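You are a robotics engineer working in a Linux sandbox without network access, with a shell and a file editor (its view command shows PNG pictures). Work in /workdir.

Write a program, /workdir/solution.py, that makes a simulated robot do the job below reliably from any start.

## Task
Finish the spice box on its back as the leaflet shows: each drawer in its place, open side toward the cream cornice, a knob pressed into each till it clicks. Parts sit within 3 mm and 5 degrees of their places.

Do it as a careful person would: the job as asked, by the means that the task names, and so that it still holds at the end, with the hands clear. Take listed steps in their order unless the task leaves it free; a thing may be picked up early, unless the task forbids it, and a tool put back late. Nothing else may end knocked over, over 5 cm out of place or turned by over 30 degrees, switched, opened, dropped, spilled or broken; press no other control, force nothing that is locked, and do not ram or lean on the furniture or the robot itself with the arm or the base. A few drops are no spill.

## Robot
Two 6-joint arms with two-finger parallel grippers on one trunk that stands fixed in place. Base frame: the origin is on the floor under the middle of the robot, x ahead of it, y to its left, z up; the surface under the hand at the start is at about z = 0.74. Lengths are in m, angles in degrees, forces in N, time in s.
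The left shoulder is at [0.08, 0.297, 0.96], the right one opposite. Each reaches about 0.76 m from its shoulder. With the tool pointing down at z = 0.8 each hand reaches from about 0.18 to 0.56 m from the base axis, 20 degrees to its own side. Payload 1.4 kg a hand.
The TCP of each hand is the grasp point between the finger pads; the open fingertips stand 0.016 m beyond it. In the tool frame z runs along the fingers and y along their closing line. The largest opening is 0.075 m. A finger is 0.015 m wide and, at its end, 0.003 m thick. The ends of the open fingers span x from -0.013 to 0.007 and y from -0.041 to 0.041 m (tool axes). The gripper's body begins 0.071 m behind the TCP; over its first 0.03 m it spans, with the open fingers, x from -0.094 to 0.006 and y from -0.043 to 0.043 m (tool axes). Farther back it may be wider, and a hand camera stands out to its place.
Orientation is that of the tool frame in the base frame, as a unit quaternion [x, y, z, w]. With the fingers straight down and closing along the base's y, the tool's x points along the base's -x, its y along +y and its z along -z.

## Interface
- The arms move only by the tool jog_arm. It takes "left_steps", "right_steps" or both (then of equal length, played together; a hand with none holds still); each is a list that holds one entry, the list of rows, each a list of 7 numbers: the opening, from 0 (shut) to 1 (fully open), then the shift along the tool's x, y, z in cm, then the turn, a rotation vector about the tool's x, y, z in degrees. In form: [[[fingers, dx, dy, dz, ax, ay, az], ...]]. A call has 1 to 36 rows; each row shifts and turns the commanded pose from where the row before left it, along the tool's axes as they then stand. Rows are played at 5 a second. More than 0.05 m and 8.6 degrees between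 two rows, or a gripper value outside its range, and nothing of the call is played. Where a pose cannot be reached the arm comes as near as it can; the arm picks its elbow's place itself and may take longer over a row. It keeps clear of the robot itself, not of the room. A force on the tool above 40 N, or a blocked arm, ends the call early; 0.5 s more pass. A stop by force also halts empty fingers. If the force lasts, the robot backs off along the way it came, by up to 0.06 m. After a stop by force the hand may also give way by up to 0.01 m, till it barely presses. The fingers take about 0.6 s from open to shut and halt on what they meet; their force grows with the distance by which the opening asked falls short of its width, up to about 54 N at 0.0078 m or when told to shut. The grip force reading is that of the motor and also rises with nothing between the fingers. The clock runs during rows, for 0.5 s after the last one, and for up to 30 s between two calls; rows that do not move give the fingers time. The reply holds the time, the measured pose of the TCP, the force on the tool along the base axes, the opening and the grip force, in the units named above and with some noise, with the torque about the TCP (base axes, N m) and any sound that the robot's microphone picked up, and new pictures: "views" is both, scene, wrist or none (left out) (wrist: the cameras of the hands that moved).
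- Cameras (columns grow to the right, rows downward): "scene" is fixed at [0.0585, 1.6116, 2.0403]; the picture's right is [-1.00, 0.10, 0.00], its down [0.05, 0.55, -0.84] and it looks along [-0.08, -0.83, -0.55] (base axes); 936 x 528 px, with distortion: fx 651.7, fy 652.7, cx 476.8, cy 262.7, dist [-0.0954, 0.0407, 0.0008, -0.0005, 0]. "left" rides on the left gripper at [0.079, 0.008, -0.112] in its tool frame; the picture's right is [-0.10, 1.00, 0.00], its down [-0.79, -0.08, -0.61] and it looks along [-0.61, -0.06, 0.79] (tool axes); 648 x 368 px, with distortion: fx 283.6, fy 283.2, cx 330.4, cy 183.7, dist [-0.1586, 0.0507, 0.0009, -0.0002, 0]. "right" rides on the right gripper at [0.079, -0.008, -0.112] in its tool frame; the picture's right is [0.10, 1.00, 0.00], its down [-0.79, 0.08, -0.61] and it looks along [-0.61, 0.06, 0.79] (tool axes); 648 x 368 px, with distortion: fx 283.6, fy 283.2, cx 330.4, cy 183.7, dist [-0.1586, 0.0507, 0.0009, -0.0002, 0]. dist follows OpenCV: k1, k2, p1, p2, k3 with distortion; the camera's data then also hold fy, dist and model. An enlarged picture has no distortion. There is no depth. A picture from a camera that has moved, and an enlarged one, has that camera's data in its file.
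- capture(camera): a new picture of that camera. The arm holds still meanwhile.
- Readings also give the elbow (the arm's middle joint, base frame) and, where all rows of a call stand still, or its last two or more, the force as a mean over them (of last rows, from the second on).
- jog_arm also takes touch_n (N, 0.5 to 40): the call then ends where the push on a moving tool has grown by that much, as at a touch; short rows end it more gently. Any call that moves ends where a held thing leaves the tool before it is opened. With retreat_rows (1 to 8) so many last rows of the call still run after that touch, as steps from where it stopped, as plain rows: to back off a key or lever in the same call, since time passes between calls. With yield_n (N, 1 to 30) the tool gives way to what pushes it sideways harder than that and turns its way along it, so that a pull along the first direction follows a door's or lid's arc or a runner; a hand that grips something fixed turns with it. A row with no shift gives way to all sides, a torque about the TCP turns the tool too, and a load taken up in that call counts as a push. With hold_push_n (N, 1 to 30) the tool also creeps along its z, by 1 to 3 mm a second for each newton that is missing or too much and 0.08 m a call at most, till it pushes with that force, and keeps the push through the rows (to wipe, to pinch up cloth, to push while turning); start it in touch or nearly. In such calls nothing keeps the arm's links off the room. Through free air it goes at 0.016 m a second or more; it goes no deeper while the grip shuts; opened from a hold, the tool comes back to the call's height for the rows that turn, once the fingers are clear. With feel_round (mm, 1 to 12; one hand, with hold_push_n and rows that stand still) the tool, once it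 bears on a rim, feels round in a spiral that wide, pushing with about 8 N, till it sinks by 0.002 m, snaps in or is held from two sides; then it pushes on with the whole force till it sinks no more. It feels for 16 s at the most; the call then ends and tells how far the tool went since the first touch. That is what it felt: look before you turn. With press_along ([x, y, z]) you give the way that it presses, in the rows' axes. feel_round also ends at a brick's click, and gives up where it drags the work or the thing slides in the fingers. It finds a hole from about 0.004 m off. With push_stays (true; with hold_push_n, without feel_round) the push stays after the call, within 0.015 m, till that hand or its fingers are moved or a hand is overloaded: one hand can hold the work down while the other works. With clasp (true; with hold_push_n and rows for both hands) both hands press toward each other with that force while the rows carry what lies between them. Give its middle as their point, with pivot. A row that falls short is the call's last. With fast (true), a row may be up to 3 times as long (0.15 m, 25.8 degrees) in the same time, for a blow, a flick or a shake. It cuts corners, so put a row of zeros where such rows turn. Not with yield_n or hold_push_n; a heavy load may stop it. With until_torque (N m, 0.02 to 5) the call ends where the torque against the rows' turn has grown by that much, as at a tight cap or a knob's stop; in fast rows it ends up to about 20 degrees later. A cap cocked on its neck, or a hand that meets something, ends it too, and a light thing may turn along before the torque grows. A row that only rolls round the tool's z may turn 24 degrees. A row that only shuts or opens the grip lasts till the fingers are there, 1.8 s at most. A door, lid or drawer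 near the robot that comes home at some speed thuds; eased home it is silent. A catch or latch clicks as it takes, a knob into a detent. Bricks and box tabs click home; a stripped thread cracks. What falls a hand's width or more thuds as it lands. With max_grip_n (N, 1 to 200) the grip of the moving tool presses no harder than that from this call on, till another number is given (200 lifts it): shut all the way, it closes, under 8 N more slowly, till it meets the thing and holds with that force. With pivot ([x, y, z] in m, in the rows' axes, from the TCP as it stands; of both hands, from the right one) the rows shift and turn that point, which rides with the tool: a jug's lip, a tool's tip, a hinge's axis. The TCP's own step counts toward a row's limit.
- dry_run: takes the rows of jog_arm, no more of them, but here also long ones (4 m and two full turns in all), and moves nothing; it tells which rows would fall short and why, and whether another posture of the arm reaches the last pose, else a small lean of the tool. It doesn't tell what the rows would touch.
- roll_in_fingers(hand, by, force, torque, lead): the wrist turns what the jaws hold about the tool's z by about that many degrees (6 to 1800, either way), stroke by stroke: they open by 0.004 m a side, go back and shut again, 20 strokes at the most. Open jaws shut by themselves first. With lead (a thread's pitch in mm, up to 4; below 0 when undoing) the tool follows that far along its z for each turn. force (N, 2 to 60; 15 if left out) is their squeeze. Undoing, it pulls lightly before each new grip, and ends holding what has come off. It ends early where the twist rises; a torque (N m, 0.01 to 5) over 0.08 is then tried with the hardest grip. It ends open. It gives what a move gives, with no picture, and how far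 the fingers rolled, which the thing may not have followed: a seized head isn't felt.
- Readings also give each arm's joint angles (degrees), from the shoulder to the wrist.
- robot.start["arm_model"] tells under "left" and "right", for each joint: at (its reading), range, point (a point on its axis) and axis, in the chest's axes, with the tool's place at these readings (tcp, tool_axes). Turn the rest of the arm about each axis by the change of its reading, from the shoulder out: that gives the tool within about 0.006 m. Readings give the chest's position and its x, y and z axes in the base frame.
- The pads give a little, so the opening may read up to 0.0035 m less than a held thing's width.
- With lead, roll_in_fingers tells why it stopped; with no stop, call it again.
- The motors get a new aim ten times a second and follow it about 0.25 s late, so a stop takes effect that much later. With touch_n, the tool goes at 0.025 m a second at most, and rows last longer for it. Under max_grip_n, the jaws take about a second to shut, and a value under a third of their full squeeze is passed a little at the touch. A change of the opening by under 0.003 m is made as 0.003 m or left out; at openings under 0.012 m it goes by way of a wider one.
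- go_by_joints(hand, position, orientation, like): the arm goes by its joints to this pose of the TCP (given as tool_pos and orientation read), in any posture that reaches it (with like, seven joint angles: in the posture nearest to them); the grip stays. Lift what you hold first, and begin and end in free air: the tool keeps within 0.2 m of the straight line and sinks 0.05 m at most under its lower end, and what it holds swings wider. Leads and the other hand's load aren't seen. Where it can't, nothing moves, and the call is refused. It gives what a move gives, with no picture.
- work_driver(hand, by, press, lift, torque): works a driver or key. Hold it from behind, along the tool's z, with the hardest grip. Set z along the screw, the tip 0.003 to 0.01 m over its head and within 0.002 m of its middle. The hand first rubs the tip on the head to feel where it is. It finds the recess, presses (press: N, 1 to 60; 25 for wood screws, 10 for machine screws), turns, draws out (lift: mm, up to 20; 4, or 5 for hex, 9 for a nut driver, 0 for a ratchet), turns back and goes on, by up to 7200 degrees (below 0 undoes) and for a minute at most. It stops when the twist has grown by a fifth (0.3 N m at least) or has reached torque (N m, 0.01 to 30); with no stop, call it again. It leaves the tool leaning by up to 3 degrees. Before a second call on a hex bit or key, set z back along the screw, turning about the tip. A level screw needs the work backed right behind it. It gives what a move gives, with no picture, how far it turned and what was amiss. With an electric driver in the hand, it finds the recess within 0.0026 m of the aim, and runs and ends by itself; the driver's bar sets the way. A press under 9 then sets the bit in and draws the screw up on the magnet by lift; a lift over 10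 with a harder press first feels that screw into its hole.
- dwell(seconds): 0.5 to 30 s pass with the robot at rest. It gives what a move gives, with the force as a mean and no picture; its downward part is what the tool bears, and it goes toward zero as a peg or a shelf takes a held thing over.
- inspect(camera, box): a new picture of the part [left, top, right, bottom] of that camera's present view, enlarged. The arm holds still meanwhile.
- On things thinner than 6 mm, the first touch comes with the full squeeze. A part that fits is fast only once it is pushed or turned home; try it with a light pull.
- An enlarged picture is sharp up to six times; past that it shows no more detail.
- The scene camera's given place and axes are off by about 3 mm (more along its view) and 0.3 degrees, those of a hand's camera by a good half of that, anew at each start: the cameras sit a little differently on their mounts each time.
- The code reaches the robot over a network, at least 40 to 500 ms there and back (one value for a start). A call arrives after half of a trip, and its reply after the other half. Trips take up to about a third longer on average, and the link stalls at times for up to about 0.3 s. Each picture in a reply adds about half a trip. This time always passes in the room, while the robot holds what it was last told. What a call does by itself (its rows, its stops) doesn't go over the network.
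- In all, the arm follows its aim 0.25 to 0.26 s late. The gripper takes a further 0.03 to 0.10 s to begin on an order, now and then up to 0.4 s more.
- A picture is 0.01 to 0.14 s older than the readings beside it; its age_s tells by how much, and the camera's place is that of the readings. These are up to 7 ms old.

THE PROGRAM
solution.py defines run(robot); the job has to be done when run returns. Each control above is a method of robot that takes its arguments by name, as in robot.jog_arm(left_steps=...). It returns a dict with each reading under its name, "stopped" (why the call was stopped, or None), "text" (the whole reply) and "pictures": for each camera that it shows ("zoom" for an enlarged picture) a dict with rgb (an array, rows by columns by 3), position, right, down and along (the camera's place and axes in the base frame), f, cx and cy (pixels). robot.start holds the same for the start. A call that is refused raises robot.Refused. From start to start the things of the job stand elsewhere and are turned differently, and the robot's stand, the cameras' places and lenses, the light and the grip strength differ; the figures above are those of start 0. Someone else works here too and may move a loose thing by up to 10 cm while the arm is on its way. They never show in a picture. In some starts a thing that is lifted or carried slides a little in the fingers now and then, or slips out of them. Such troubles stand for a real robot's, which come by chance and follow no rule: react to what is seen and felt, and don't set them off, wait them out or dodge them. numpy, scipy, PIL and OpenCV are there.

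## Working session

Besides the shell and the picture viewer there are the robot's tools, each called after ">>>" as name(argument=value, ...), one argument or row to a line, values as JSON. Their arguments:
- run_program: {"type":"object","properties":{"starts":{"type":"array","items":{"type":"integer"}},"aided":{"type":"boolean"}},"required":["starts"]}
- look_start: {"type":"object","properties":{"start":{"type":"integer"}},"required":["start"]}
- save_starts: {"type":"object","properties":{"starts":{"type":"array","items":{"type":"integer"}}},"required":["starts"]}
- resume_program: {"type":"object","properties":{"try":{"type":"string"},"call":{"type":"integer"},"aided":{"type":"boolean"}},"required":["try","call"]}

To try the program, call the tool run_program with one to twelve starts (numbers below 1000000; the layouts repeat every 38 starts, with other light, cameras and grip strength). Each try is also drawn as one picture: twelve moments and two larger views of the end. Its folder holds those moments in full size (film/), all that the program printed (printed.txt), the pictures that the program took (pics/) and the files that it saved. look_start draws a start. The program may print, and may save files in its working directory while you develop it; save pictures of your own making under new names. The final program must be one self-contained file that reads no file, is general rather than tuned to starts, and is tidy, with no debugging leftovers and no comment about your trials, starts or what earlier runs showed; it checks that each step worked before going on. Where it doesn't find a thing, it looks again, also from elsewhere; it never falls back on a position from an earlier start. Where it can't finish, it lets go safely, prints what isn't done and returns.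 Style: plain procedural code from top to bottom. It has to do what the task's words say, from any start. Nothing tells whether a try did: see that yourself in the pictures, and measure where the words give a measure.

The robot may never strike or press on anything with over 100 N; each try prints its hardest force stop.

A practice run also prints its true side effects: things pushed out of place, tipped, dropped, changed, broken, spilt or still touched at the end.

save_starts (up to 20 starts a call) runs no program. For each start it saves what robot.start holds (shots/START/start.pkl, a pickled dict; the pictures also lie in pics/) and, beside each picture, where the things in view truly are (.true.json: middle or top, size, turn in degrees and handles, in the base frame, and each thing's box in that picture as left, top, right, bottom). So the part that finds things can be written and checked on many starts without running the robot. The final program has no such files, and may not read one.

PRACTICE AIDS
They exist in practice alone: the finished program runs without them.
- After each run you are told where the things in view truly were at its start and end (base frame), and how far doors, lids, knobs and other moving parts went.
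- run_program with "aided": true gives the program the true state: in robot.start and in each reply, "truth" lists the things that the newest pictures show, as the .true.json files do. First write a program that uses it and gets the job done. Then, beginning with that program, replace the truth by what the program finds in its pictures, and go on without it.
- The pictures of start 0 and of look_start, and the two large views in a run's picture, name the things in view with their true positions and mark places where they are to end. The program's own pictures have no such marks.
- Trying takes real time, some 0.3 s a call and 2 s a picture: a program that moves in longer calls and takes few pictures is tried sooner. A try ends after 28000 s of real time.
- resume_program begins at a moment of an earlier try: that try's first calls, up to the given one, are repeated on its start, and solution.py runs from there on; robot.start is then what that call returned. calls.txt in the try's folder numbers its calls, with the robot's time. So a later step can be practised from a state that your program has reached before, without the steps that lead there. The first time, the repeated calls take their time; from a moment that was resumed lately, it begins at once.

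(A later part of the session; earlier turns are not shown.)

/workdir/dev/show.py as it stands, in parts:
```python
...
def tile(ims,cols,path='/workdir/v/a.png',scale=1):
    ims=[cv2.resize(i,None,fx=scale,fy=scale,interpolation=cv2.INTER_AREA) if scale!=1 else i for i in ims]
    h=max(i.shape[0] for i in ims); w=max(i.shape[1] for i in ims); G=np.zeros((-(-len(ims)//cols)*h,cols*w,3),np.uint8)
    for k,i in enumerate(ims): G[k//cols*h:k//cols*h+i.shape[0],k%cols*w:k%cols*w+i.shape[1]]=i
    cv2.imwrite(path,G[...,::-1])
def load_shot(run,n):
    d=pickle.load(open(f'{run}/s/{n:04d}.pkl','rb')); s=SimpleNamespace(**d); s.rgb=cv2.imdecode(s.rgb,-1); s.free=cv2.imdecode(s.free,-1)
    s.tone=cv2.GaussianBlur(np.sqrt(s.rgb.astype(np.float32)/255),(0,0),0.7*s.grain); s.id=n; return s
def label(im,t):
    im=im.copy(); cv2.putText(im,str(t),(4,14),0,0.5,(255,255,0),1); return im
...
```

```bash
cd /workdir && cat dev/v1.py dev/show.py src/dbg.py; ls runs/027_start21 | head -40; ls runs/027_start21/pics | head -50
```

```text
from show import *
run=sys.argv[1]; ids=[int(a) for a in sys.argv[2:]]
tile([label(load_shot(run,n).rgb,n) for n in ids],2 if len(ids)<7 else 3)
import sys; sys.path.insert(0,'/workdir')
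from solution import *
def tile(ims,cols,path='/workdir/v/a.png',scale=1):
    ims=[cv2.resize(i,None,fx=scale,fy=scale,interpolation=cv2.INTER_AREA) if scale!=1 else i for i in ims]
    h=max(i.shape[0] for i in ims); w=max(i.shape[1] for i in ims); G=np.zeros((-(-len(ims)//cols)*h,cols*w,3),np.uint8)
    for k,i in enumerate(ims): G[k//cols*h:k//cols*h+i.shape[0],k%cols*w:k%cols*w+i.shape[1]]=i
    cv2.imwrite(path,G[...,::-1])
def load_shot(run,n):
    d=pickle.load(open(f'{run}/s/{n:04d}.pkl','rb')); s=SimpleNamespace(**d); s.rgb=cv2.imdecode(s.rgb,-1); s.free=cv2.imdecode(s.free,-1)
    s.tone=cv2.GaussianBlur(np.sqrt(s.rgb.astype(np.float32)/255),(0,0),0.7*s.grain); s.id=n; return s
def label(im,t):
    im=im.copy(); cv2.putText(im,str(t),(4,14),0,0.5,(255,255,0),1); return im
def dots(im,uv,c=(0,255,255)):
    for u in uv: cv2.circle(im,tuple(np.round(u).astype(int).tolist()),1,c,-1)
    return im
import glob,json
def truth(start):
    th={}
    for f in glob.glob(f'/workdir/shots/{start%38}/pics/*.true.json'):
        for t in json.load(open(f))['things']: th[(t['name'],tuple(t['centre']))]=t
    b=np.array([t for t in th.values() if t['name']=='spice box'][0]['centre'])-[0.013,0,-0.034]
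    return [dict(t,centre=np.array(t['centre'])-b) for t in th.values()],b
def fresh(job):
    job.drawers=[SimpleNamespace(name=n,shape=NARROW if x>0 else WIDE,pose=None,done=False) for n,(x,y) in CELLS.items()]
    job.knobs=[SimpleNamespace(name='knob',shape=KNOB,pose=None,done=False) for _ in range(7)]
    job.leaflet=shift((0.16,0,TABLE))
    for a in job.arms: a.board_tint=board_tint([s for s in job.shots if s.arm is a])
def compare(job,st):
    th,b=truth(st)
    for d in job.drawers:
        t=[t for t in th if d.name in t['name']][0]
        if d.pose is None: print(d.name,'LOST'); continue
        e=(middle(d)-t['centre'])/MM; dy=(np.arctan2(d.pose[1,0],d.pose[0,0])/DEG-t['yaw']-90+180)%360-180
        print(f" {d.name}:{length(e):.1f} {dy:.0f}",d.votes,'' if side_known(d) else '?',f"t{t['tilt']}" if t['tilt'] else '',end='')
    print()
    for k in job.knobs:
        if k.pose is None: print(' LOST',end=''); continue
        c=carried(k.pose,np.array([0,0,-.009])); t=min([t for t in th if 'knob' in t['name']],key=lambda t:length(t['centre']-c))
        print((c-t['centre'])/MM,f"{(np.arctan2(k.pose[1,2],k.pose[0,2])/DEG-t['yaw'])%360:.0f} {np.arccos(k.pose[2,2])/DEG:.0f};",end='')
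    print()
def upgrade(job):
    if isinstance(job.leaflet,list): job.leaflet=shift((0.2,0,TABLE)); job.drawers=[]; job.knobs=[]; job.surveyed=True
    if not hasattr(job,'board'): job.board=np.eye(4); job.ready=True
    for a in job.arms: a.time=0
    if not hasattr(job.arms[0],"body"): find_trunk(job)
    return job
_undump=undump
def undump(p): return upgrade(_undump(p))
import pickle, os, time
np.set_printoptions(precision=2, suppress=True, linewidth=200)
DBG = SimpleNamespace(file=None, n=0, calls=0, truth={}, shots=[], t=0, trails=[], verbose=False)
def log(*a):
    if DBG.file is None: DBG.file = open('log.txt', 'w')
    print(f'[{DBG.calls}]', *a, file=DBG.file, flush=True)
def trace(job, arm, reply):
    DBG.t = reply['time']
    tail = [l for l in reply['text'].split('\n') if not l.startswith(('time', 'left_', 'right_', 'chest', 'left joints allow', 'right joints allow'))]
    if reply['stopped'] or any(tail): log('   !', arm.name, reply['stopped'], ' | '.join(tail)[:400])
class Counted:
    def __init__(s, r): s.r = r; s.Refused = r.Refused; s.start = r.start
    def __getattr__(s, k):
        def f(**a):
            DBG.calls += 1
            out = getattr(s.r, k)(**a)
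            if out.get('truth'): DBG.truth = out['truth']
            return out
        return f
def keep(job, shot):
    d = {k: v for k, v in vars(shot).items() if k not in ('arm', 'tone')}
    d.update(hand=shot.arm.name, truth=DBG.truth, call=DBG.calls, opening=shot.arm.opening)
    d['rgb'] = cv2.imencode('.png', d['rgb'])[1]; d['free'] = cv2.imencode('.png', d['free'])[1]
    shot.id = DBG.calls
    os.makedirs('s', exist_ok=True); pickle.dump(d, open(f's/{DBG.calls:04d}.pkl', 'wb'))
class Pk(pickle.Pickler):
    def persistent_id(s, o):
        for n in ('NARROW', 'WIDE', 'KNOB'):
            if o is globals().get(n): return n
        if isinstance(o, Counted): return 'robot'
        if isinstance(o, np.ndarray) and o.ndim == 3 and o.dtype == np.float32 and o.size > 500000: return 'tone'
class Un(pickle.Unpickler):
    def persistent_load(s, n): return globals().get(n) if n.isupper() else None
def dump(job, name):
    shots = job.shots
    if name != 'ready': job.shots = []
    with open(name + '.pkl', 'wb') as f: Pk(f).dump((job, DBG.calls))
    pickle.dump(DBG.trails, open('trails.pkl', 'wb'))
    job.shots = shots; log('DUMP', name)
def undump(path):
    job, DBG.calls = Un(open(path, 'rb')).load()
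    for s in job.shots: s.tone = cv2.GaussianBlur(np.sqrt(s.rgb.astype(np.float32) / 255), (0, 0), 0.7 * s.grain)
    return job
calls.txt
d115.pkl
d147.pkl
d175.pkl
d247.pkl
d290.pkl
d338.pkl
d379.pkl
d411.pkl
d443.pkl
d567.pkl
d610.pkl
d670.pkl
d711.pkl
d743.pkl
d799.pkl
film
film.png
log.txt
pics
printed.txt
ready.pkl
s
solution.py
trails.pkl
000_left.json
000_left.png
000_right.json
000_right.png
000_scene.json
000_scene.png
006_left.json
006_left.png
009_left.json
009_left.png
012_left.json
012_left.png
014_left.json
014_left.png
017_left.json
017_left.png
020_left.json
020_left.png
022_left.json
022_left.png
025_left.json
025_left.png
027_left.json
027_left.png
030_left.json
030_left.png
032_left.json
032_left.png
035_left.json
035_left.png
037_left.json
037_left.png
040_left.json
040_left.png
042_left.json
042_left.png
045_left.json
045_left.png
049_right.json
049_right.png
052_right.json
052_right.png
054_right.json
054_right.png
057_right.json
057_right.png
059_right.json
059_right.png
062_right.json
062_right.png
```

```bash
cd /workdir/dev && sed -n 55,66p ../runs/027_start21/log.txt | cut -c1-200; sed -n 119,143p ../runs/027_start16/log.txt | cut -c1-200; cat > vs.py <<'E'
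from show import *
ims=[]
for a in sys.argv[1:]:
    r,n=a.split(':'); s=load_shot('../runs/'+r,int(n)); ims.append(label(s.rgb,a))
tile(ims,2 if len(ims)<7 else 3, scale=1 if len(ims)<7 else 0.75)
E
python3 vs.py 027_start21:70 027_start21:72 027_start16:171 027_start16:173 027_start16:175 027_start16:177 027_start16:179 027_start16:181 027_start16:183
```

```text
[68]    spot [ -40. -238.  -66.] 0.111 0.15 94 [ -44.89 -236.13  -73.25] [ 0.33 -0.87  0.38]
[68]    spot [218. -98. -75.] 0.107 0.20 121 [224.24 -98.38 -76.58] [-0.22 -0.96  0.14]
[68]    spot [ -74. -268.  -66.] 0.093 0.18 122 [ -77.28 -266.43  -70.03] [-0.21 -0.67  0.72]
[68]    spot [ 212. -246.  -75.] 0.076 0.29 118 [ 202.95 -246.43  -64.34] [-0.94 -0.1   0.32]
[68]    spot [ 194. -256.  -75.] 0.071 0.30 115 [ 198.14 -259.45  -76.08] [ 0.29  0.04 -0.96]
[68] DUMP ready
[70]   see blue zoom 2.3 hits 76 share 0.49 [-0.33 -0.15  0.04  1.71  2.39 -0.8 ] [  -8.4  -162.58   -6.92]
[70]   sides blue [ 0.53  0.    0.   -1.09]
[72]   see blue zoom 3.0 hits 75 share 0.54 [ 0.56  0.21  0.05 -0.52  0.19  0.28] [  -8.29 -162.04   -6.64]
[72]   sides blue [ 1.28  0.    0.   -0.39]
[72] MOVE blue right cost 1.15 to blue [  -8.29 -162.04   -6.64] [27.5 82.5 20. ] tilt 11.0 12.0 True 184.8
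[74]   see blue zoom 1.8 hits 79 share 0.81 [-0.22  0.29  0.1   3.15 -1.91 -0.19] [  -9.72 -165.44   -6.86]
[169] DUMP d169
[171]   see yellow zoom 2.7 hits 122 share 0.84 [-0.14  0.45  0.14  1.59  1.68 -2.12] [ 16.41 171.06  -8.07]
[171]   sides yellow [ 0.   -0.47 -0.27  0.  ]
[173]   see yellow zoom 2.4 hits 106 share 0.71 [ 0.18 -0.06  0.01 -0.4   0.95  0.91] [ 15.92 171.98  -7.16]
[173]   sides yellow [ 0.45  0.   -0.47 -0.09]
[175]   see yellow zoom 2.3 hits 118 share 0.76 [-0.05  0.07 -0.12  0.47  0.19 -0.14] [ 16.15 171.53  -7.3 ]
[175]   sides yellow [ 0.23  0.   -0.47 -0.03]
[177]   see yellow zoom 2.2 hits 101 share 0.70 [-0.09 -0.28  0.1   0.79 -0.57  0.13] [ 15.65 170.69  -7.17]
[177]   sides yellow [ 0.23  0.   -0.47  0.15]
[179]   see yellow zoom 2.5 hits 114 share 0.75 [ 0.08  0.04 -0.01 -0.1   0.85 -0.97] [ 16.49 170.85  -8.14]
[179]   sides yellow [ 0.14  0.   -0.47  0.13]
[181]   see yellow zoom 2.2 hits 112 share 0.72 [-0.18 -0.05  0.03 -0.15 -0.38  1.24] [ 16.09 170.98  -6.9 ]
[181]   sides yellow [ 0.49 -0.14  0.   -0.47]
[183]   see yellow zoom 2.8 hits 115 share 0.74 [-0.23  0.27  0.13 -0.01 -1.22 -0.24] [ 16.   172.19  -7.14]
[183]   sides yellow [ 1.19 -0.02  0.   -0.47]
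[183] MOVE yellow left cost 2.40 to None [ 16.   172.19  -7.14] [ 19.53 333.59  -6.  ] tilt 0.0 0.0 True 468.6
[186]   see yellow zoom 2.4 hits 85 share 0.73 [-0.49  0.07 -0.06 -0.01  2.27  0.2 ] [ 16.21 169.93  -6.95]
[188]   settle 0 [ 0.48  0.35 -0.31 -1.44  0.16 -1.69]
[193]   settle 4 [ 0.4   0.13  0.01  0.08 -0.8   0.17]
[194]   take True 45.1 [-0.04 -0.38 -0.01  1.27 -0.45  0.05]
[197]   held yellow zoom 1.6 hits 64 share 0.67 of 7 [ 0.04 -0.43 -0.14  0.38  1.54 -0.18]
[198]   settle 0 [ 0.06  0.3   0.01 -1.51  0.42 -2.22]
[198]   settle 0 [ 0.06  0.3   0.01 -1.51  0.42 -2.22]
[203]   see yellow zoom 1.4 hits 97 share 0.84 [ 0.28 -0.21  0.08 -0.83 -0.27 -0.89] [ 17.54 333.    -6.89]
[203] MOVE yellow left cost 1.36 to yellow [ 17.54 333.    -6.89] [ 27.5 -82.5  20. ] tilt 48.0 48.0 True 531.2
```

View /workdir/v/a.png

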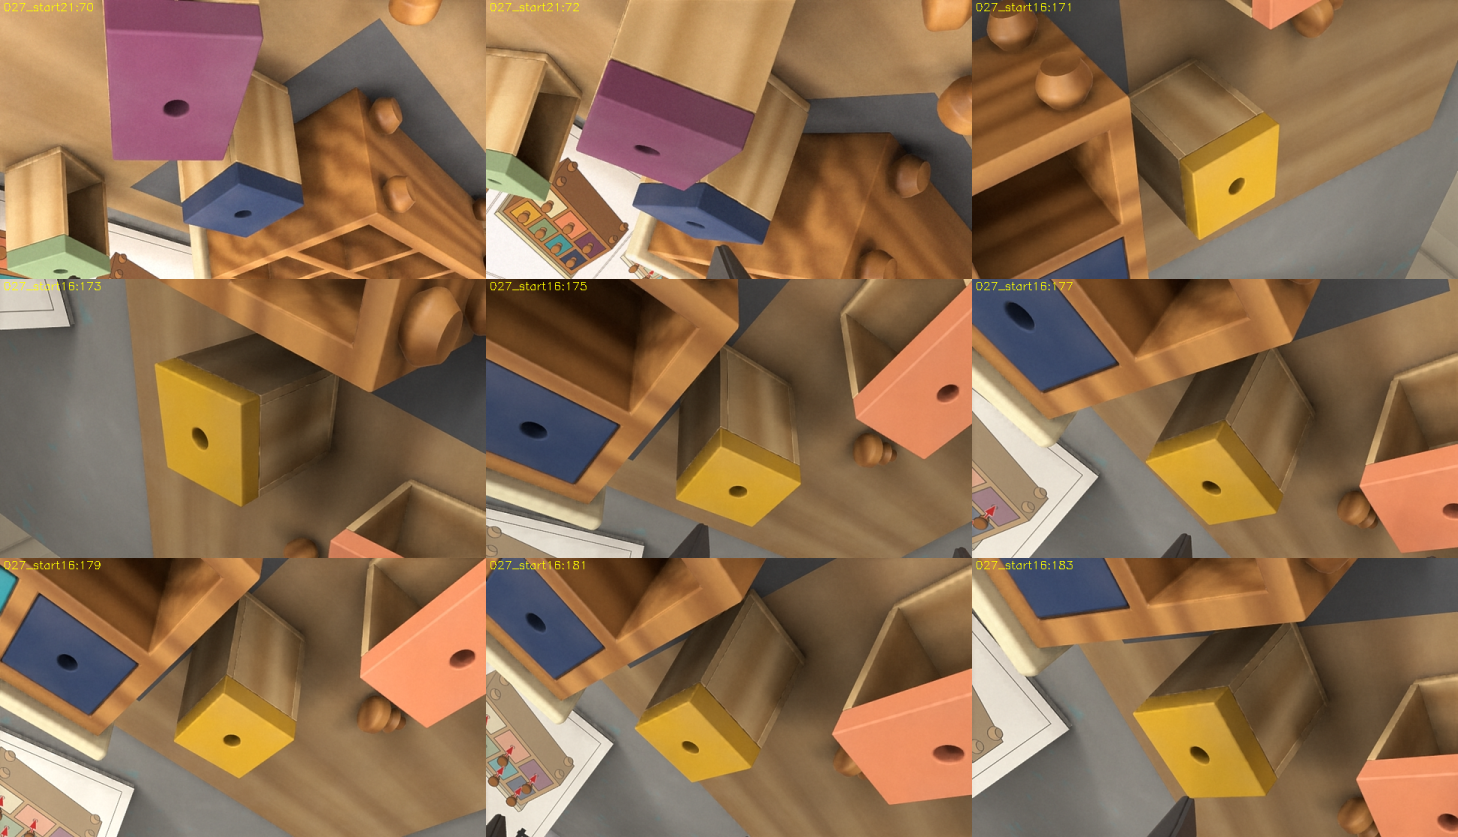

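```bash
cd /workdir/dev && grep -nE "found|leaflet" ../runs/027_start21/log.txt | cut -c1-200; sed -n 160,186p ../runs/027_start21/log.txt | cut -c1-200; sed -n 237,271p ../runs/027_start21/log.txt | cut -c1-160
```

```text
39:[68]   leaflet 0.06462951928130851 [  0.     0.     0.   163.48 -72.   -85.  ]
40:[68]   found cream 0.77 [-112.17  336.58  -40.51] tint [-0.15 -0.14]
41:[68]   found orange 0.76 [-17.99 209.19 -40.94] tint [ 0.24 -0.01]
42:[68]   found teal 0.67 [118.39 186.87 -40.99] tint [-0.99 -0.38]
43:[68]   found blue 0.64 [  -9.94 -164.99  -41.13] tint [-0.34 -0.62]
44:[68]   found green 0.63 [ 112.84 -200.31  -40.48] tint [-0.35 -0.08]
45:[68]   found yellow 0.53 [106.21 441.97 -61.88] tint [0.03 0.8 ]
46:[68]   found purple 0.47 [  30.58 -294.93  -40.37] tint [ 0.19 -0.49]
[247] RESULT yellow True 649.5
[247] DUMP d247
[249]   see purple zoom 2.7 hits 7 share 0.05 [0.15 0.75 4.63 2.73 1.27 0.04] [  33.24 -296.51   -5.33]
[249]   LOST purple
[251]   anchor right hits 0 share 0.00 [0. 0. 0. 0. 0. 0.]
[253]   anchor right hits 6 share 1.00 [ 0.12 -0.    0.01 -0.18  0.82  0.63]
[255]   anchor right hits 0 share 0.00 [0. 0. 0. 0. 0. 0.]
[257]   anchor right hits 28 share 0.68 [ 0.08 -0.01  0.02  0.51  0.35  0.44]
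[259]   anchor right hits 127 share 0.87 [-0.01 -0.04 -0.07  0.35 -1.56  0.33]
[261]   anchor right hits 169 share 0.59 [-0.08  0.03  0.13 -0.25  0.25  0.45]
[263]   anchor right hits 177 share 0.67 [-0.01  0.12  0.08 -1.49 -0.04 -0.28]
[265]   anchor right hits 156 share 0.77 [ 0.04  0.16  0.07 -1.04  0.16 -0.34]
[267]   anchor right hits 37 share 0.76 [ 0.02 -0.09  0.06  0.39  0.14  0.43]
[269]   anchor right hits 11 share 1.00 [ 0.04  0.01 -0.01  0.    0.38  0.22]
[271]   anchor right hits 0 share 0.00 [0. 0. 0. 0. 0. 0.]
[273]   anchor right hits 0 share 0.00 [0. 0. 0. 0. 0. 0.]
[275]   anchor right hits 260 share 0.95 [ 0.11 -0.13  0.18 -0.22  0.9   0.3 ]
[278]   anchor left hits 0 share 0.00 [0. 0. 0. 0. 0. 0.]
[280]   anchor left hits 213 share 0.84 [ 0.17  0.18  0.02 -0.69  0.05 -1.2 ]
[282]   anchor left hits 144 share 0.94 [ 0.    0.02  0.03 -0.43  0.36  0.01]
[284]   anchor left hits 87 share 0.93 [-0.   -0.02  0.04 -0.28 -0.06 -0.04]
[286]   anchor left hits 0 share 0.00 [0. 0. 0. 0. 0. 0.]
[288]   anchor left hits 0 share 0.00 [0. 0. 0. 0. 0. 0.]
[290]   anchor left hits 0 share 0.00 [0. 0. 0. 0. 0. 0.]
[290] RESULT purple False 753.7
[290] DUMP d290
[292]   see orange zoom 2.4 hits 110 share 0.63 [-0.37  1.1  -0.38 -5.21 -1.98 -1.43] [-12.63 207.93  -7.36]
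[379] DUMP d379
[382]   anchor right hits 133 share 0.74 [-0.    0.01  0.12  0.29  0.25  0.11]
[384]   anchor right hits 176 share 0.79 [ 0.18  0.01  0.11 -0.12 -0.04  0.34]
[386]   anchor right hits 137 share 0.69 [-0.08 -0.09 -0.15  0.46 -0.5   0.06]
[388]   anchor right hits 93 share 0.82 [ 0.3  -0.02  0.23  0.42  1.21  0.46]
[390]   anchor right hits 0 share 0.00 [0. 0. 0. 0. 0. 0.]
[392]   anchor right hits 0 share 0.00 [0. 0. 0. 0. 0. 0.]
[394]   anchor right hits 230 share 0.82 [ 0.1  -0.06  0.1  -0.23  0.19  0.42]
[396]   anchor right hits 170 share 0.84 [ 0.07 -0.1   0.06 -0.66  0.45 -0.51]
[398]   anchor right hits 204 share 0.63 [ 0.22 -0.05  0.37 -0.92  1.03  1.  ]
[401]   anchor left hits 0 share 0.00 [0. 0. 0. 0. 0. 0.]
[403]   anchor left hits 0 share 0.00 [0. 0. 0. 0. 0. 0.]
[405]   anchor left hits 240 share 0.77 [ 0.12  0.12 -0.29 -1.7   0.48 -0.86]
[407]   anchor left hits 57 share 0.98 [ 0.04  0.02 -0.    0.27 -0.02  0.5 ]
[409]   anchor left hits 0 share 0.00 [0. 0. 0. 0. 0. 0.]
[411]   anchor left hits 107 share 0.65 [ 0.01 -0.02  0.06  0.47  0.37  0.21]
[411] RESULT purple False 1045.7
[411] DUMP d411
[414]   anchor right hits 98 share 0.68 [-0.03  0.04  0.06  0.36 -0.13 -0.45]
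[416]   anchor right hits 188 share 0.70 [ 0.08  0.01  0.03  0.6  -0.41 -0.16]
[418]   anchor right hits 151 share 0.70 [-0.05 -0.08  0.07 -0.29 -0.06  0.24]
[420]   anchor right hits 220 share 0.85 [ 0.04  0.13 -0.01 -0.2  -0.63 -0.69]
[422]   anchor right hits 225 share 0.70 [-0.07  0.04 -0.04  0.29 -1.68 -0.5 ]
[424]   anchor right hits 92 share 0.82 [-0.08 -0.06  0.08 -0.74 -0.27 -0.32]
[426]   anchor right hits 190 share 0.64 [ 0.16 -0.02  0.37 -0.42  0.88  0.37]
[428]   anchor right hits 7 share 1.00 [ 0.03 -0.02  0.02  0.03  0.86  0.82]
[430]   anchor right hits 0 share 0.00 [0. 0. 0. 0. 0. 0.]
[433]   anchor left hits 0 share 0.00 [0. 0. 0. 0. 0. 0.]
[435]   anchor left hits 0 share 0.00 [0. 0. 0. 0. 0. 0.]
[437]   anchor left hits 180 share 0.83 [-0.02  0.02  0.03  0.41  1.56  0.94]
[439]   anchor left hits 100 share 0.94 [ 0.01 -0.04 -0.05  1.27  0.84  0.11]
[441]   anchor left hits 207 share 0.84 [ 0.07 -0.02 -0.08  0.05  0.14  0.31]
[443]   anchor left hits 0 share 0.00 [0. 0. 0. 0. 0. 0.]
[443] RESULT purple False 1129.3
[443] DUMP d443
```

View /workdir/runs/027_start21/film.png

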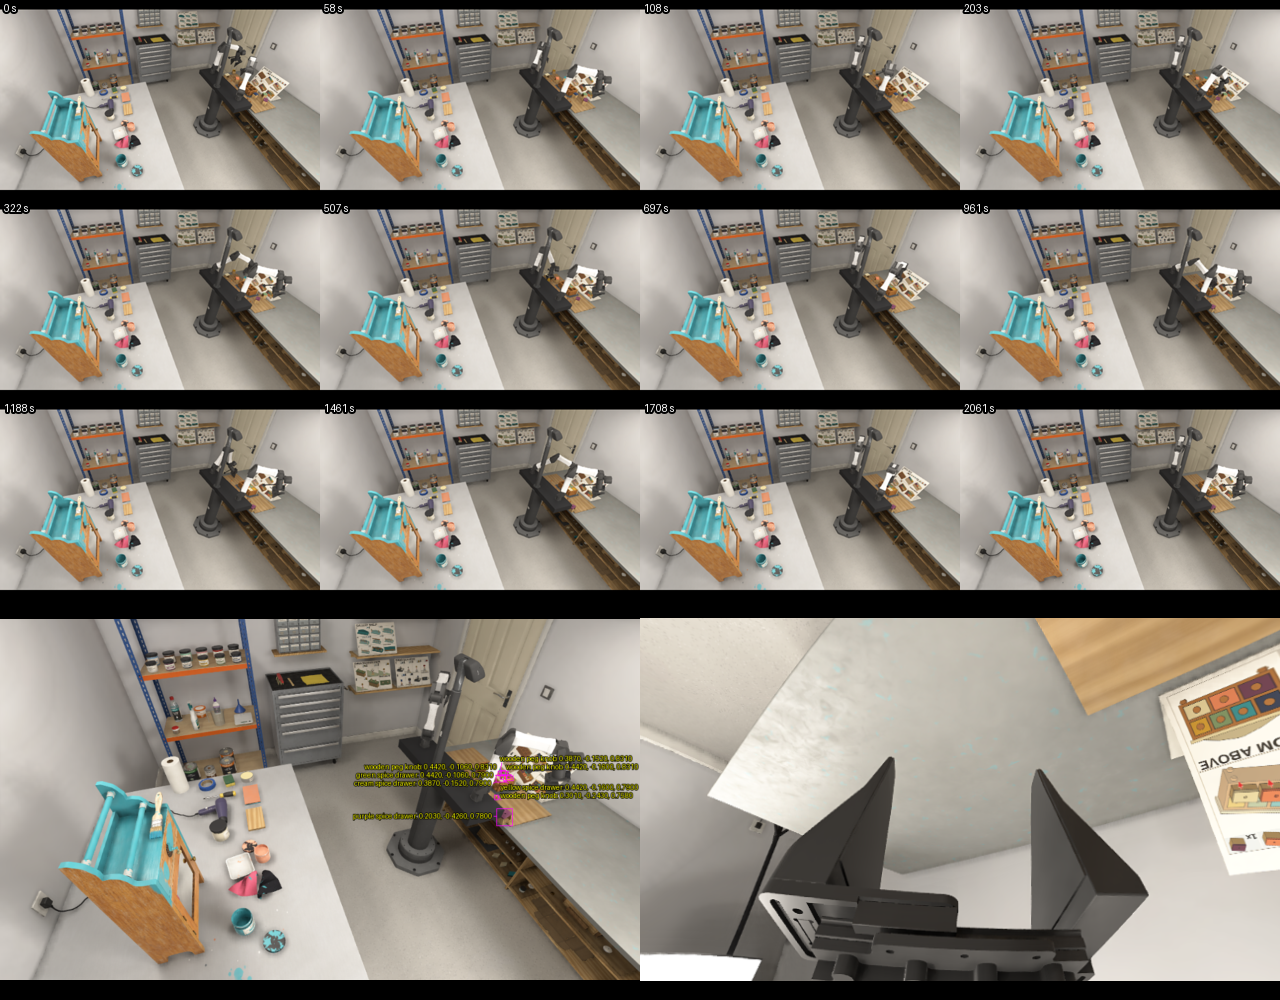

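```bash
cd /workdir/dev && cat > trk.py <<'E'
import sys,glob,pickle,numpy as np
run,name=sys.argv[1:3]; last=None
for f in sorted(glob.glob(f'../runs/{run}/s/*.pkl')):
    d=pickle.load(open(f,'rb')); T=d['truth']; T=T['things'] if isinstance(T,dict) and 'things' in T else T
    if isinstance(T,dict): T=[t for v in T.values() for t in (v['things'] if isinstance(v,dict) else v)]
    for t in T:
        if name in t['name']:
            c=np.array(t['centre'])
            if last is None or np.linalg.norm(c-last)>0.002: print(f[-8:-4],d['hand'],c,t.get('yaw'),t.get('tilt'))
            last=c; 
E
python3 - <<'E'
import pickle
d=pickle.load(open('../runs/027_start21/s/0070.pkl','rb')); print(str(d['truth'])[:900])
E
python3 trk.py 027_start21 purple; sed -n 60,86p ../runs/027_start21/log.txt | cut -c1-150
```

```text
[{'name': 'blue spice drawer', 'centre': [0.405, -0.243, 0.784], 'size': [0.046, 0.046, 0.07], 'yaw': 8.0, 'tilt': 0, 'foot_top_z': [0.749, 0.819]}, {'name': 'teal spice drawer', 'centre': [0.533, 0.109, 0.784], 'size': [0.046, 0.046, 0.07], 'yaw': -60.0, 'tilt': 0, 'foot_top_z': [0.749, 0.819]}, {'name': 'green spice drawer', 'centre': [0.528, -0.279, 0.784], 'size': [0.046, 0.046, 0.07], 'yaw': 70.0, 'tilt': 0, 'foot_top_z': [0.749, 0.819]}, {'name': 'yellow spice drawer', 'centre': [0.52, 0.363, 0.763], 'size': [0.046, 0.046, 0.07], 'yaw': 149.0, 'tilt': 90, 'foot_top_z': [0.74, 0.786]}, {'name': 'purple spice drawer', 'centre': [0.366, -0.327, 0.784], 'size': [0.064, 0.046, 0.07], 'yaw': -143.0, 'tilt': 0, 'foot_top_z': [0.749, 0.819]}, {'name': 'orange spice drawer', 'centre': [0.397, 0.131, 0.784], 'size': [0.064, 0.046, 0.07], 'yaw': 59.0, 'tilt': 0, 'foot_top_z': [0.749, 0.819]},
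0005 left [ 0.446 -0.374  0.784] -140.0 0
0064 right [ 0.366 -0.327  0.784] -143.0 0
0217 right [ 0.207 -0.423  0.782] -156.0 17
0223 right [ 0.204 -0.425  0.782] -156.0 10
[68] DUMP ready
[70]   see blue zoom 2.3 hits 76 share 0.49 [-0.33 -0.15  0.04  1.71  2.39 -0.8 ] [  -8.4  -162.58   -6.92]
[70]   sides blue [ 0.53  0.    0.   -1.09]
[72]   see blue zoom 3.0 hits 75 share 0.54 [ 0.56  0.21  0.05 -0.52  0.19  0.28] [  -8.29 -162.04   -6.64]
[72]   sides blue [ 1.28  0.    0.   -0.39]
[72] MOVE blue right cost 1.15 to blue [  -8.29 -162.04   -6.64] [27.5 82.5 20. ] tilt 11.0 12.0 True 184.8
[74]   see blue zoom 1.8 hits 79 share 0.81 [-0.22  0.29  0.1   3.15 -1.91 -0.19] [  -9.72 -165.44   -6.86]
[76]   settle 0 [ 0.13  0.32 -0.47 -0.5  -0.97 -0.77]
[81]   settle 4 [ 0.12 -0.27  0.08 -0.22 -0.27 -0.88]
[82]   take True 44.9 [ 0.27 -0.08  0.06  0.1   0.34 -0.98]
[85]   anchor right hits 177 share 0.93 [ 0.05  0.09 -0.13  1.17 -1.16 -0.04]
[86]   held blue zoom 1.9 hits 81 share 0.86 of 1 [ 0.04  0.29  0.09  0.27 -0.23 -0.26]
[88]   settle 1 [ 0.8  -0.65 -0.28  0.9  -0.24  1.02]
[89]   dipped [ 2.55  3.3  -5.49]
[91]   lowered [-1 -1  0] -8 [0.11 0.66 0.3 ] [-3.2  -0.4   0.42] [-4.2 -3.5 -0.6]
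[92]   lowered [-1 -1  0] -18 [0.02 0.66 0.13] [-2.51 -0.62 -1.13] [1.5 2.6 3.4]
[93]   lowered [-1 -1  0] -34 [ 0.34  0.12 -0.09] [-0.55  1.9   1.88] [-0.8 -0.8  1.7]
[94]   lowered [-1 -1  0] -50.0 [ 0.41 -0.08 -0.  ] [-0.01  1.12  0.29] [0.1 0.6 1.9]
[98]   anchor right hits 197 share 0.75 [ 0.05  0.13  0.08 -0.18  1.37 -0.06]
[99]   in cell share 0.84 64 even 0.03 unlike 0.07 [-1.56  0.24  2.35]
[102]   anchor right hits 179 share 0.83 [ 0.12 -0.02 -0.03 -0.91  0.58 -0.28]
[107]   settle 4 [-0.05 -0.12  0.16 -0.17  1.03 -0.18]
[109]   press 5 [-0.82 -1.29 -4.07] [-2.4 -2.5  5.3]
[110]   press 9 [-1.   -0.87 -4.66] [-4.6 -3.9  8.8]
[114]   anchor right hits 193 share 0.79 [ 0.15 -0.   -0.02  0.41  0.38  0.94]
[115]   in cell share 0.82 62 even 0.03 unlike 0.08 [ 0.88 -0.71  3.44]
[115] RESULT blue True 298.5
```

```bash
cd /workdir/dev && python3 trk.py 027_start6 orange; grep -nE "RESULT|LOST|NUDGE|BOX MOVED|!|REFUSED|no entry|MOVE|sides|orange" ../runs/027_start6/log.txt | cut -c1-170 | head -n 75
```

```text
0005 left [0.511 0.082 0.782] -128.0 13
0406 left [0.512 0.079 0.782] -130.0 13
0546 left [0.543 0.087 0.772] 8.0 90
0568 left [0.547 0.081 0.772] -2.0 90
0580 left [0.543 0.082 0.772] -2.0 90
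0590 left [0.545 0.078 0.772] -6.0 90
0609 left [0.545 0.07  0.772] -8.0 90
0621 left [0.545 0.066 0.772] -12.0 90
0633 left [0.542 0.067 0.772] -12.0 90
42:[72]   found orange 0.76 [146.93 260.74 -42.16] tint [0.25 0.  ]
58:[74]   sides blue [ 1.12 -0.65 -0.61 -2.59]
59:[74] MOVE blue right cost 1.33 to blue [-133.93 -353.52   -6.26] [27.5 82.5 25. ] tilt 0.0 0.0 True 188.2
80:[111] RESULT blue True 268.6
83:[113]   sides teal [ 0.49  0.   -1.44 -0.93]
85:[116]   sides teal [ 1.29  0.   -1.44 -1.73]
86:[116] MOVE teal right cost 1.57 to teal [-159.38  352.39   -6.48] [27.5 27.5 25. ] tilt 0.0 0.0 True 287.7
91:[126]    ! right stopped in row 9 (right hand): the held thing left the tool; the commanded pose is now the measured one stopped in row 9 (right hand): the held thing 
105:[154]   BOX MOVED [ 0.    0.    0.06  2.02  1.6  -0.  ]
107:[154] MOVE teal right cost 1.62 to teal [-154.67  360.16   -5.46] [27.5 27.5 25. ] tilt 1.0 0.0 True 376.9
112:[173] MOVE teal right cost 1.92 to teal [-150.12  358.91   -6.58] [27.5 27.5 25. ] tilt 13.0 12.0 True 430.4
114:[175] MOVE teal right cost 2.22 to teal [-156.22  358.36   -7.91] [27.5 27.5 25. ] tilt 1.0 0.0 True 437.3
116:[177] MOVE teal right cost 1.94 to teal [-152.01  359.26   -5.35] [27.5 27.5 25. ] tilt 13.0 12.0 True 445.0
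119:[182]    ! right None right hand out of reach, approached as far as the arm can: row 5 (row 5: the arm would meet the robot's body; short by 0.005 m and 0.0 degrees)
121:[185] MOVE teal right cost 2.22 to teal [-155.66  357.83   -7.64] [27.5 27.5 25. ] tilt 1.0 0.0 True 465.5
123:[187] MOVE teal left cost 2.19 to None [-151.36  360.55   -7.3 ] [ 46.09 361.64  -6.  ] tilt 1.0 0.0 True 472.9
128:[206] MOVE teal right cost 2.29 to teal [-154.29  358.57   -6.6 ] [27.5 27.5 25. ] tilt 1.0 0.0 True 511.4
134:[223]   BOX MOVED [-0.    0.   -0.24 -2.02 -2.23  0.  ]
150:[251] RESULT teal True 616.4
152:[251] MOVE green right cost 1.07 to green [ -27.8  -250.18   -5.51] [ 27.5 -27.5  20. ] tilt 1.0 0.0 True 616.4
173:[295] RESULT green True 711.9
176:[297]   sides yellow [ 1.13 -2.01 -0.39 -2.31]
177:[297] MOVE yellow right cost 1.06 to yellow [ -5.03 207.65  -6.96] [ 27.5 -82.5  20. ] tilt 1.0 0.0 True 718.4
192:[326] RESULT yellow True 799.7
195:[328]   sides purple [ 0.   -2.39]
197:[330]   sides purple [ 0.   -3.14]
199:[332]   sides purple [ 0.   -3.94]
201:[334]   sides purple [ 0.   -4.74]
203:[336]   sides purple [-0.08 -4.74]
204:[336] MOVE purple right cost 1.04 to purple [  56.03 -335.41   -6.54] [-27.5   73.33  16.  ] tilt 0.0 0.0 True 824.5
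221:[374] RESULT purple True 929.3
223:[376]   see orange zoom 1.8 hits 131 share 0.75 [ 0.25 -0.05  1.03 -1.81  0.08 -1.14] [154.33 261.06  -8.93]
224:[376]   sides orange [ 0.76 -1.75]
225:[376] MOVE orange left cost 1.53 to orange [154.33 261.06  -8.93] [-27.5   0.   20. ] tilt 26.0 36.0 True 933.9
226:[379]   see orange zoom 1.3 hits 95 share 0.70 [ 0.45 -0.15 -0.42  1.3   2.03  1.9 ] [156.98 261.85  -7.6 ]
229:[387] MOVE orange left cost 2.13 to orange [156.98 261.85  -7.6 ] [-27.5   0.   20. ] tilt 27.0 36.0 True 959.4
230:[389]   see orange zoom 1.3 hits 94 share 0.78 [ 0.5  -0.08  0.64  1.26 -1.12 -0.52] [157.14 260.19  -8.17]
234:[404] MOVE orange left cost 2.21 to orange [157.14 260.19  -8.17] [-27.5   0.   20. ] tilt 50.0 60.0 True 984.9
235:[406]   see orange zoom 1.3 hits 81 share 0.84 [-0.24 -0.12 -2.86  1.1  -2.61 -1.15] [156.16 257.47  -9.15]
238:[414] MOVE orange right cost 1.44 to orange [156.16 257.47  -9.15] [-27.5   0.   16. ] tilt 29.0 36.0 True 1000.5
239:[417]   see orange zoom 1.2 hits 86 share 0.77 [-0.69  0.34 -0.17  3.29  4.68  2.98] [162.23 258.85  -7.45]
240:[417] MOVE orange left cost 2.68 to None [162.23 258.85  -7.45] [-10.4  220.93  -6.  ] tilt 32.0 40.0 True 1011.5
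241:[420]   see orange zoom 1.3 hits 63 share 0.90 [ 0.68  0.38  0.5  -3.51 -4.63 -1.85] [156.27 257.65  -7.94]
242:[420] MOVE orange right cost 1.51 to orange [156.27 257.65  -7.94] [-27.5   0.   16. ] tilt 29.0 36.0 True 1027.7
243:[423]   see orange zoom 1.2 hits 109 share 0.88 [-0.65 -0.39 -0.66  3.27  0.51 -0.59] [158.87 255.92  -9.17]
246:[431] MOVE orange left cost 2.66 to None [158.87 255.92  -9.17] [-10.4  220.93  -6.  ] tilt 32.0 40.0 True 1060.8
247:[434]   see orange zoom 1.3 hits 61 share 0.87 [ 0.77  0.31  0.67 -3.49 -0.75  0.3 ] [155.9  257.66  -8.16]
250:[442] MOVE orange right cost 2.05 to orange [155.9  257.66  -8.16] [-27.5   0.   16. ] tilt 29.0 36.0 True 1089.4
251:[445]   see orange zoom 1.2 hits 94 share 0.87 [-0.84 -0.25 -0.6   4.    5.56  2.49] [162.95 259.25  -7.21]
252:[445] RESULT orange False 1102.4
254:[445] MOVE cream right cost 1.19 to cream [-68.39 360.01  -5.32] [-27.5  -73.33  16.  ] tilt 24.0 24.0 True 1102.4
277:[494] RESULT cream True 1206.3
279:[494] MOVE orange left cost 2.73 to orange [162.95 259.25  -7.21] [-27.5   0.   20. ] tilt 27.0 36.0 True 1206.3
280:[497]   see orange zoom 1.2 hits 102 share 0.76 [ 0.85 -0.41  0.45 -3.01 -4.96 -1.91] [157.12 257.49  -7.79]
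281:[497] MOVE orange right cost 2.06 to orange [157.12 257.49  -7.79] [-27.5   0.   16. ] tilt 29.0 36.0 True 1219.2
282:[500]   see orange zoom 1.2 hits 90 share 0.84 [-0.93  0.32 -0.46  2.91  3.58  0.49] [161.66 258.3   -8.29]
286:[512] MOVE orange left cost 2.73 to orange [161.66 258.3   -8.29] [-27.5   0.   20. ] tilt 27.0 36.0 True 1256.0
287:[515]   see orange zoom 1.2 hits 108 share 0.80 [ 1.01 -0.27  0.18 -2.71 -4.66 -0.27] [156.63 256.58  -7.37]
288:[515] MOVE orange right cost 2.60 to orange [156.63 256.58  -7.37] [-27.5   0.   16. ] tilt 29.0 36.0 True 1270.8
289:[518]   see orange zoom 1.2 hits 105 share 0.84 [-1.03  0.12 -0.19  2.42  3.06 -0.6 ] [160.24 257.3   -8.78]
292:[526] MOVE orange left cost 2.73 to orange [160.24 257.3   -8.78] [-27.5   0.   20. ] tilt 27.0 36.0 True 1303.1
293:[529]   see orange zoom 1.3 hits 103 share 0.76 [ 1.08 -0.11  0.36 -2.38 -2.1   0.5 ] [157.26 257.29  -7.57]
297:[544] MOVE orange left cost 2.81 to orange [157.26 257.29  -7.57] [-27.5   0.   20. ] tilt 50.0 60.0 True 1340.6
298:[546]   see orange zoom 1.2 hits 27 share 0.27 [ 3.18 -0.   -7.7   1.28 -2.13 -0.31] [156.78 254.85  -7.79]
299:[546]   LOST orange
303:[552]   found orange 0.55 [177.27 264.6  -51.46] tint [0.24 0.  ]
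304:[554]   see orange zoom 1.9 hits 115 share 0.91 [-0.63 -0.31 -0.83 -0.09  0.84  2.89] [215.09 262.18 -51.58]
305:[554]   sides orange [ 0.  -0.8]
306:[556]   see orange zoom 1.8 hits 108 share 0.69 [ 0.21  0.81 -0.24  0.92  0.46 -1.6 ] [213.44 261.36 -52.05]
307:[556]   sides orange [ 0.8 -0.8]
308:[556] MOVE orange left cost 2.74 to None [213.44 261.36 -52.05] [-17.25 303.47 -44.  ] tilt 30.0 30.0 True 1381.2
310:[558]   see orange zoom 1.3 hits 79 share 0.73 [ 0.22 -0.6   0.43  0.06  1.19 -0.39] [213.07 261.31 -53.24]
313:[566] MOVE orange left cost 3.34 to None [213.07 261.31 -53.24] [-17.25 303.47 -44.  ] tilt 30.0 30.0 True 1403.7
315:[568]   see orange zoom 1.2 hits 81 share 0.77 [-0.07  4.32 -0.15  6.47 -0.68  5.04] [217.67 254.53 -52.51]
316:[568] RESULT orange False 1409.3
```

```bash
cd /workdir/dev && grep -nE "RESULT|LOST|NUDGE|BOX MOVED|!|REFUSED|no entry|MOVE|sides|take|peg" ../runs/027_start13/log.txt | cut -c1-150 | head -n 120
```

```text
56:[68]   sides blue [ 0.38 -1.02 -1.07 -1.59]
57:[68] MOVE blue right cost 2.22 to None [-159.64 -344.49   -5.78] [ -94.44 -276.92   -6.  ] tilt 1.0 0.0 True 165.6
61:[76]   take True 45.0 [ 0.08  0.04 -0.07  0.35  0.12 -0.88]
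66:[85] MOVE blue right cost 1.22 to blue [ -97.71 -276.7    -7.25] [27.5 82.5 20. ] tilt 36.0 36.0 True 202.4
70:[94]   take True 45.0 [-0.01  0.2  -0.16 -0.39 -0.07 -0.74]
81:[114] RESULT blue True 275.5
84:[116]   sides teal [ 0.    0.   -0.48 -0.41]
86:[119]   sides teal [ 0.   -0.8  -1.28 -0.41]
88:[121]   sides teal [ 0.8  -1.26 -1.28 -0.41]
89:[121] MOVE teal left cost 1.14 to teal [-65.62 302.31  -8.11] [27.5 27.5 20. ] tilt 23.0 24.0 True 296.6
93:[132]   take True 45.0 [-0.03  0.04  0.07 -0.57 -0.35 -0.56]
104:[150] RESULT teal True 369.6
106:[150] MOVE green right cost 1.16 to green [ -68.36 -421.67   -8.32] [ 27.5 -27.5  20. ] tilt 35.0 24.0 True 369.6
110:[159]   take True 45.0 [ 0.15 -0.07  0.04  0.51 -0.04 -1.  ]
121:[176] RESULT green True 430.0
123:[176] MOVE yellow left cost 2.24 to None [-134.33  215.02   -5.73] [-150.    249.23   -6.  ] tilt 0.0 0.0 True 430.0
127:[187]   take True 45.0 [-0.06 -0.12 -0.36  0.22  0.56 -0.35]
132:[196] MOVE yellow right cost 1.19 to yellow [-153.04  249.66   -6.72] [ 27.5 -82.5  20. ] tilt 36.0 36.0 True 486.9
136:[206]   take True 45.0 [-0.07 -0.05 -0.16  0.05  1.17 -0.26]
147:[223] RESULT yellow True 554.8
149:[223] MOVE purple right cost 1.13 to purple [  60.64 -293.25   -5.64] [-27.5   73.33  16.  ] tilt 23.0 24.0 True 554.8
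153:[232]   take True 45.3 [-0.07 -0.13  0.06 -1.18  0.16 -0.25]
164:[252] RESULT purple True 621.2
167:[255]   sides orange [ 0.77 -1.04]
168:[255] MOVE orange left cost 1.10 to orange [-27.36 205.1   -6.77] [-27.5   0.   16. ] tilt 24.0 24.0 True 634.4
172:[263]   take True 45.3 [-0.06  0.09 -0.19 -0.53  0.05 -0.88]
183:[280] RESULT orange True 689.9
186:[282]   sides cream [1.21 0.  ]
187:[282] MOVE cream left cost 4.10 to None [ 63.46 490.15 -62.77] [-160.82  243.64  -53.  ] tilt 14.0 15.0 True 698.1
191:[296]   take True 63.3 [ 0.12 -0.05 -0.03 -0.33 -0.05 -1.17]
196:[305] MOVE cream right cost 2.53 to None [-162.94  244.66  -53.07] [-150. -360.   -6.] tilt 50.0 40.0 True 766.2
200:[321]   take True 63.6 [-0.07  0.06 -0.05 -1.16  0.35 -0.87]
205:[330] MOVE cream right cost 1.04 to cream [-150.63 -354.3    -4.58] [-27.5  -73.33  16.  ] tilt 11.0 12.0 True 859.2
209:[341]   take True 45.3 [-0.13 -0.07 -0.11  0.37  0.01 -0.82]
210:[342]    ! right stopped in row 7 (right hand): the held thing left the tool; the commanded pose is now the measured one stopped in row 7 (right h
221:[363] MOVE cream right cost 1.04 to cream [-155.84 -357.83   -3.96] [-27.5  -73.33  16.  ] tilt 11.0 12.0 True 945.9
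225:[374]   take True 45.3 [ 0.03 -0.19  0.09  0.67  0.31 -0.57]
236:[392] RESULT cream True 1031.3
240:[394] MOVE knob right cost 3.12 to None [136.07 -63.69 -64.43] [-122.22  276.92  -65.4 ] tilt 47.0 47.0 False 1039.2
245:[410]   take True 18.9 [ 0.1  -0.08 -0.07  1.46  1.32  0.15]
250:[421] MOVE knob left cost 1.01 to teal [-126.78  277.13  -64.9 ] [27.5 27.5 14.5] tilt 30.0 46.0 True 1122.0
255:[438]   take True 19.2 [-0.54 -0.45  0.65 -1.14 -1.32 -1.85]
263:[450]   peg (0, 0) [-1.89  1.5  -9.13] [-1.4  1.3  2.9]
268:[464]    ! left None heard: snap
272:[468] RESULT knob True 1268.0
274:[468] MOVE knob left cost 1.09 to blue [126.79 195.47 -66.41] [27.5 82.5 14.5] tilt 42.0 34.0 True 1268.0
279:[481]   take True 19.2 [-0.   -0.01  0.33 -2.3   1.56 -1.22]
287:[490]   peg (0, 0) [-0.43  0.29 -1.  ] [-2.8  0.7  6.2]
294:[500]   peg (1.8, 0) [ 0.32 -1.32 -0.62] [-2.5  2.4  7.5]
301:[515]   peg (-1.8, 0) [-0.47  1.35 -0.89] [-5.3  0.2  6.3]
309:[529]   peg (0, 0) [-0.58 -0.4  -0.86] [-0.2  0.1  6.2]
316:[542]   peg (3.4, 0.8) [-0.53 -3.26 -0.76] [-1.3  1.7  7.1]
323:[556]   peg (-3.4, -0.8) [ 0.33  2.81 -1.46] [-2.9 -0.1  5.7]
330:[567]   peg (0, 1.6) [-1.96  0.69 -1.47] [-3.4  1.4  6.8]
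337:[582]   peg (0, -1.6) [ 2.14 -0.59 -0.85] [-4.4  1.5  5.3]
343:[595] MOVE knob left cost 1.06 to blue [ 73.9  329.93 -64.85] [27.5 82.5 14.5] tilt 48.0 28.0 True 1634.2
348:[608]   take True 19.2 [ 0.25 -0.19  0.33 -1.62  0.35 -0.01]
356:[624]   peg (0, 0) [-0.33 -0.49 -0.3 ] [0.1 1.5 7.5]
363:[635]   peg (1.8, 0) [-0.78 -1.51 -0.28] [-4.4  1.   6.6]
370:[649]   peg (-1.8, 0) [-0.69  1.75 -0.98] [-5.8  0.4  7.9]
378:[665]   peg (0, 0) [-1.55  0.16 -1.33] [-6.   1.7  5.8]
385:[680]   peg (3.4, 0.8) [-0.37 -2.85 -0.11] [-4.5  1.2  5.8]
392:[693]   peg (-3.4, -0.8) [ 0.31  2.53 -1.47] [-4.6  1.9  7.7]
399:[705]   peg (0, 1.6) [-1.23  0.48 -0.86] [-5.3  1.7  5.1]
406:[718]   peg (0, -1.6) [ 1.32 -0.25 -0.8 ] [-5.2  1.9  6.5]
412:[729] MOVE knob left cost 1.06 to blue [ -9.79 331.93 -63.9 ] [27.5 82.5 14.5] tilt 48.0 28.0 True 1964.1
417:[745]   take True 19.2 [ 0.1  -0.03  0.33 -0.8   0.3   0.34]
425:[760]   peg (0, 0) [ 0.93 -0.41 -0.29] [-7.2  2.6  7. ]
432:[772]   peg (1.8, 0) [-0.08 -1.67  0.45] [-4.1  2.6  7.3]
439:[787]   peg (-1.8, 0) [0.48 0.92 0.06] [-4.   0.9  7. ]
447:[800]   peg (0, 0) [ 0.09  0.01 -0.31] [-2.1  1.6  7.3]
454:[813]   peg (3.4, 0.8) [-0.76 -3.27  0.01] [-6.   2.4  7.4]
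461:[828]   peg (-3.4, -0.8) [ 2.55  5.41 -0.14] [-3.   1.   6.4]
468:[842]   peg (0, 1.6) [-2.07  0.58 -1.11] [ 1.4 -0.5  7.9]
475:[852]   peg (0, -1.6) [ 2.84 -0.47 -0.25] [-3.3  2.3  8.1]
481:[863] MOVE knob left cost 1.06 to blue [103.87 333.17 -63.89] [27.5 82.5 14.5] tilt 48.0 28.0 True 2331.9
486:[875]   take True 19.2 [ 0.34  0.    0.14 -1.8  -1.6   0.38]
494:[888]   peg (0, 0) [ 0.2  -0.53 -0.34] [-1.2  1.4  6.9]
501:[900]   peg (1.8, 0) [-1.34 -1.77  0.12] [-4.4  1.8  5.9]
508:[914]   peg (-1.8, 0) [ 0.98  1.65 -0.23] [-3.8  0.9  6.6]
516:[925]   peg (0, 0) [ 0.09 -0.02 -0.31] [-4.9  0.8  6.1]
523:[937]   peg (3.4, 0.8) [-0.91 -3.16 -0.56] [-0.2  1.   7.4]
530:[952]   peg (-3.4, -0.8) [0.63 2.38 0.24] [-3.4  0.5  5.3]
537:[962]   peg (0, 1.6) [-0.8   0.31 -0.37] [-4.6  2.   6.9]
544:[972]   peg (0, -1.6) [ 2.57  0.13 -0.18] [-4.3  1.8  7.7]
550:[985] MOVE knob left cost 1.06 to blue [-36.81 332.4  -63.52] [27.5 82.5 14.5] tilt 48.0 28.0 True 2631.8
555:[997]   take True 19.2 [ 0.14 -0.1   0.67 -0.93  0.35 -0.21]
563:[1009]   peg (0, 0) [ 0.68 -0.26 -0.73] [-2.1  0.8  6. ]
570:[1023]   peg (1.8, 0) [ 1.15 -2.36 -0.52] [-4.2  1.7  6.3]
577:[1037]   peg (-1.8, 0) [ 0.29  0.87 -0.24] [-1.9  0.3  6.4]
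585:[1048]   peg (0, 0) [ 0.53 -0.2  -0.81] [-1.7  0.7  6.6]
592:[1060]   peg (3.4, 0.8) [-1.38 -4.03 -0.24] [-4.7  2.3  6.3]
599:[1075]   peg (-3.4, -0.8) [ 0.62  2.83 -0.11] [-1.3  0.5  5.9]
606:[1086]   peg (0, 1.6) [-1.53  0.14 -1.39] [-3.5 -0.4  6.3]
613:[1096]   peg (0, -1.6) [ 2.97  0.4  -0.46] [-3.   1.1  6.4]
619:[1107] RESULT knob False 2934.7
621:[1107] RESULT knob False 2934.7
623:[1107] RESULT knob False 2934.7
625:[1107] RESULT knob False 2934.7
627:[1107] RESULT knob False 2934.7
629:[1107] RESULT knob False 2934.7
631:[1107] RESULT knob False 2934.7
633:[1107] RESULT knob False 2934.7
635:[1107] RESULT knob False 2934.7
637:[1107] RESULT knob False 2934.7
639:[1107] RESULT knob False 2934.7
641:[1107] RESULT knob False 2934.7
643:[1107] RESULT knob False 2934.7
645:[1107] RESULT knob False 2934.7
647:[1107] RESULT knob False 2934.7
649:[1107] RESULT knob False 2934.7
651:[1107] RESULT knob False 2934.7
653:[1107] RESULT knob False 2934.7
```

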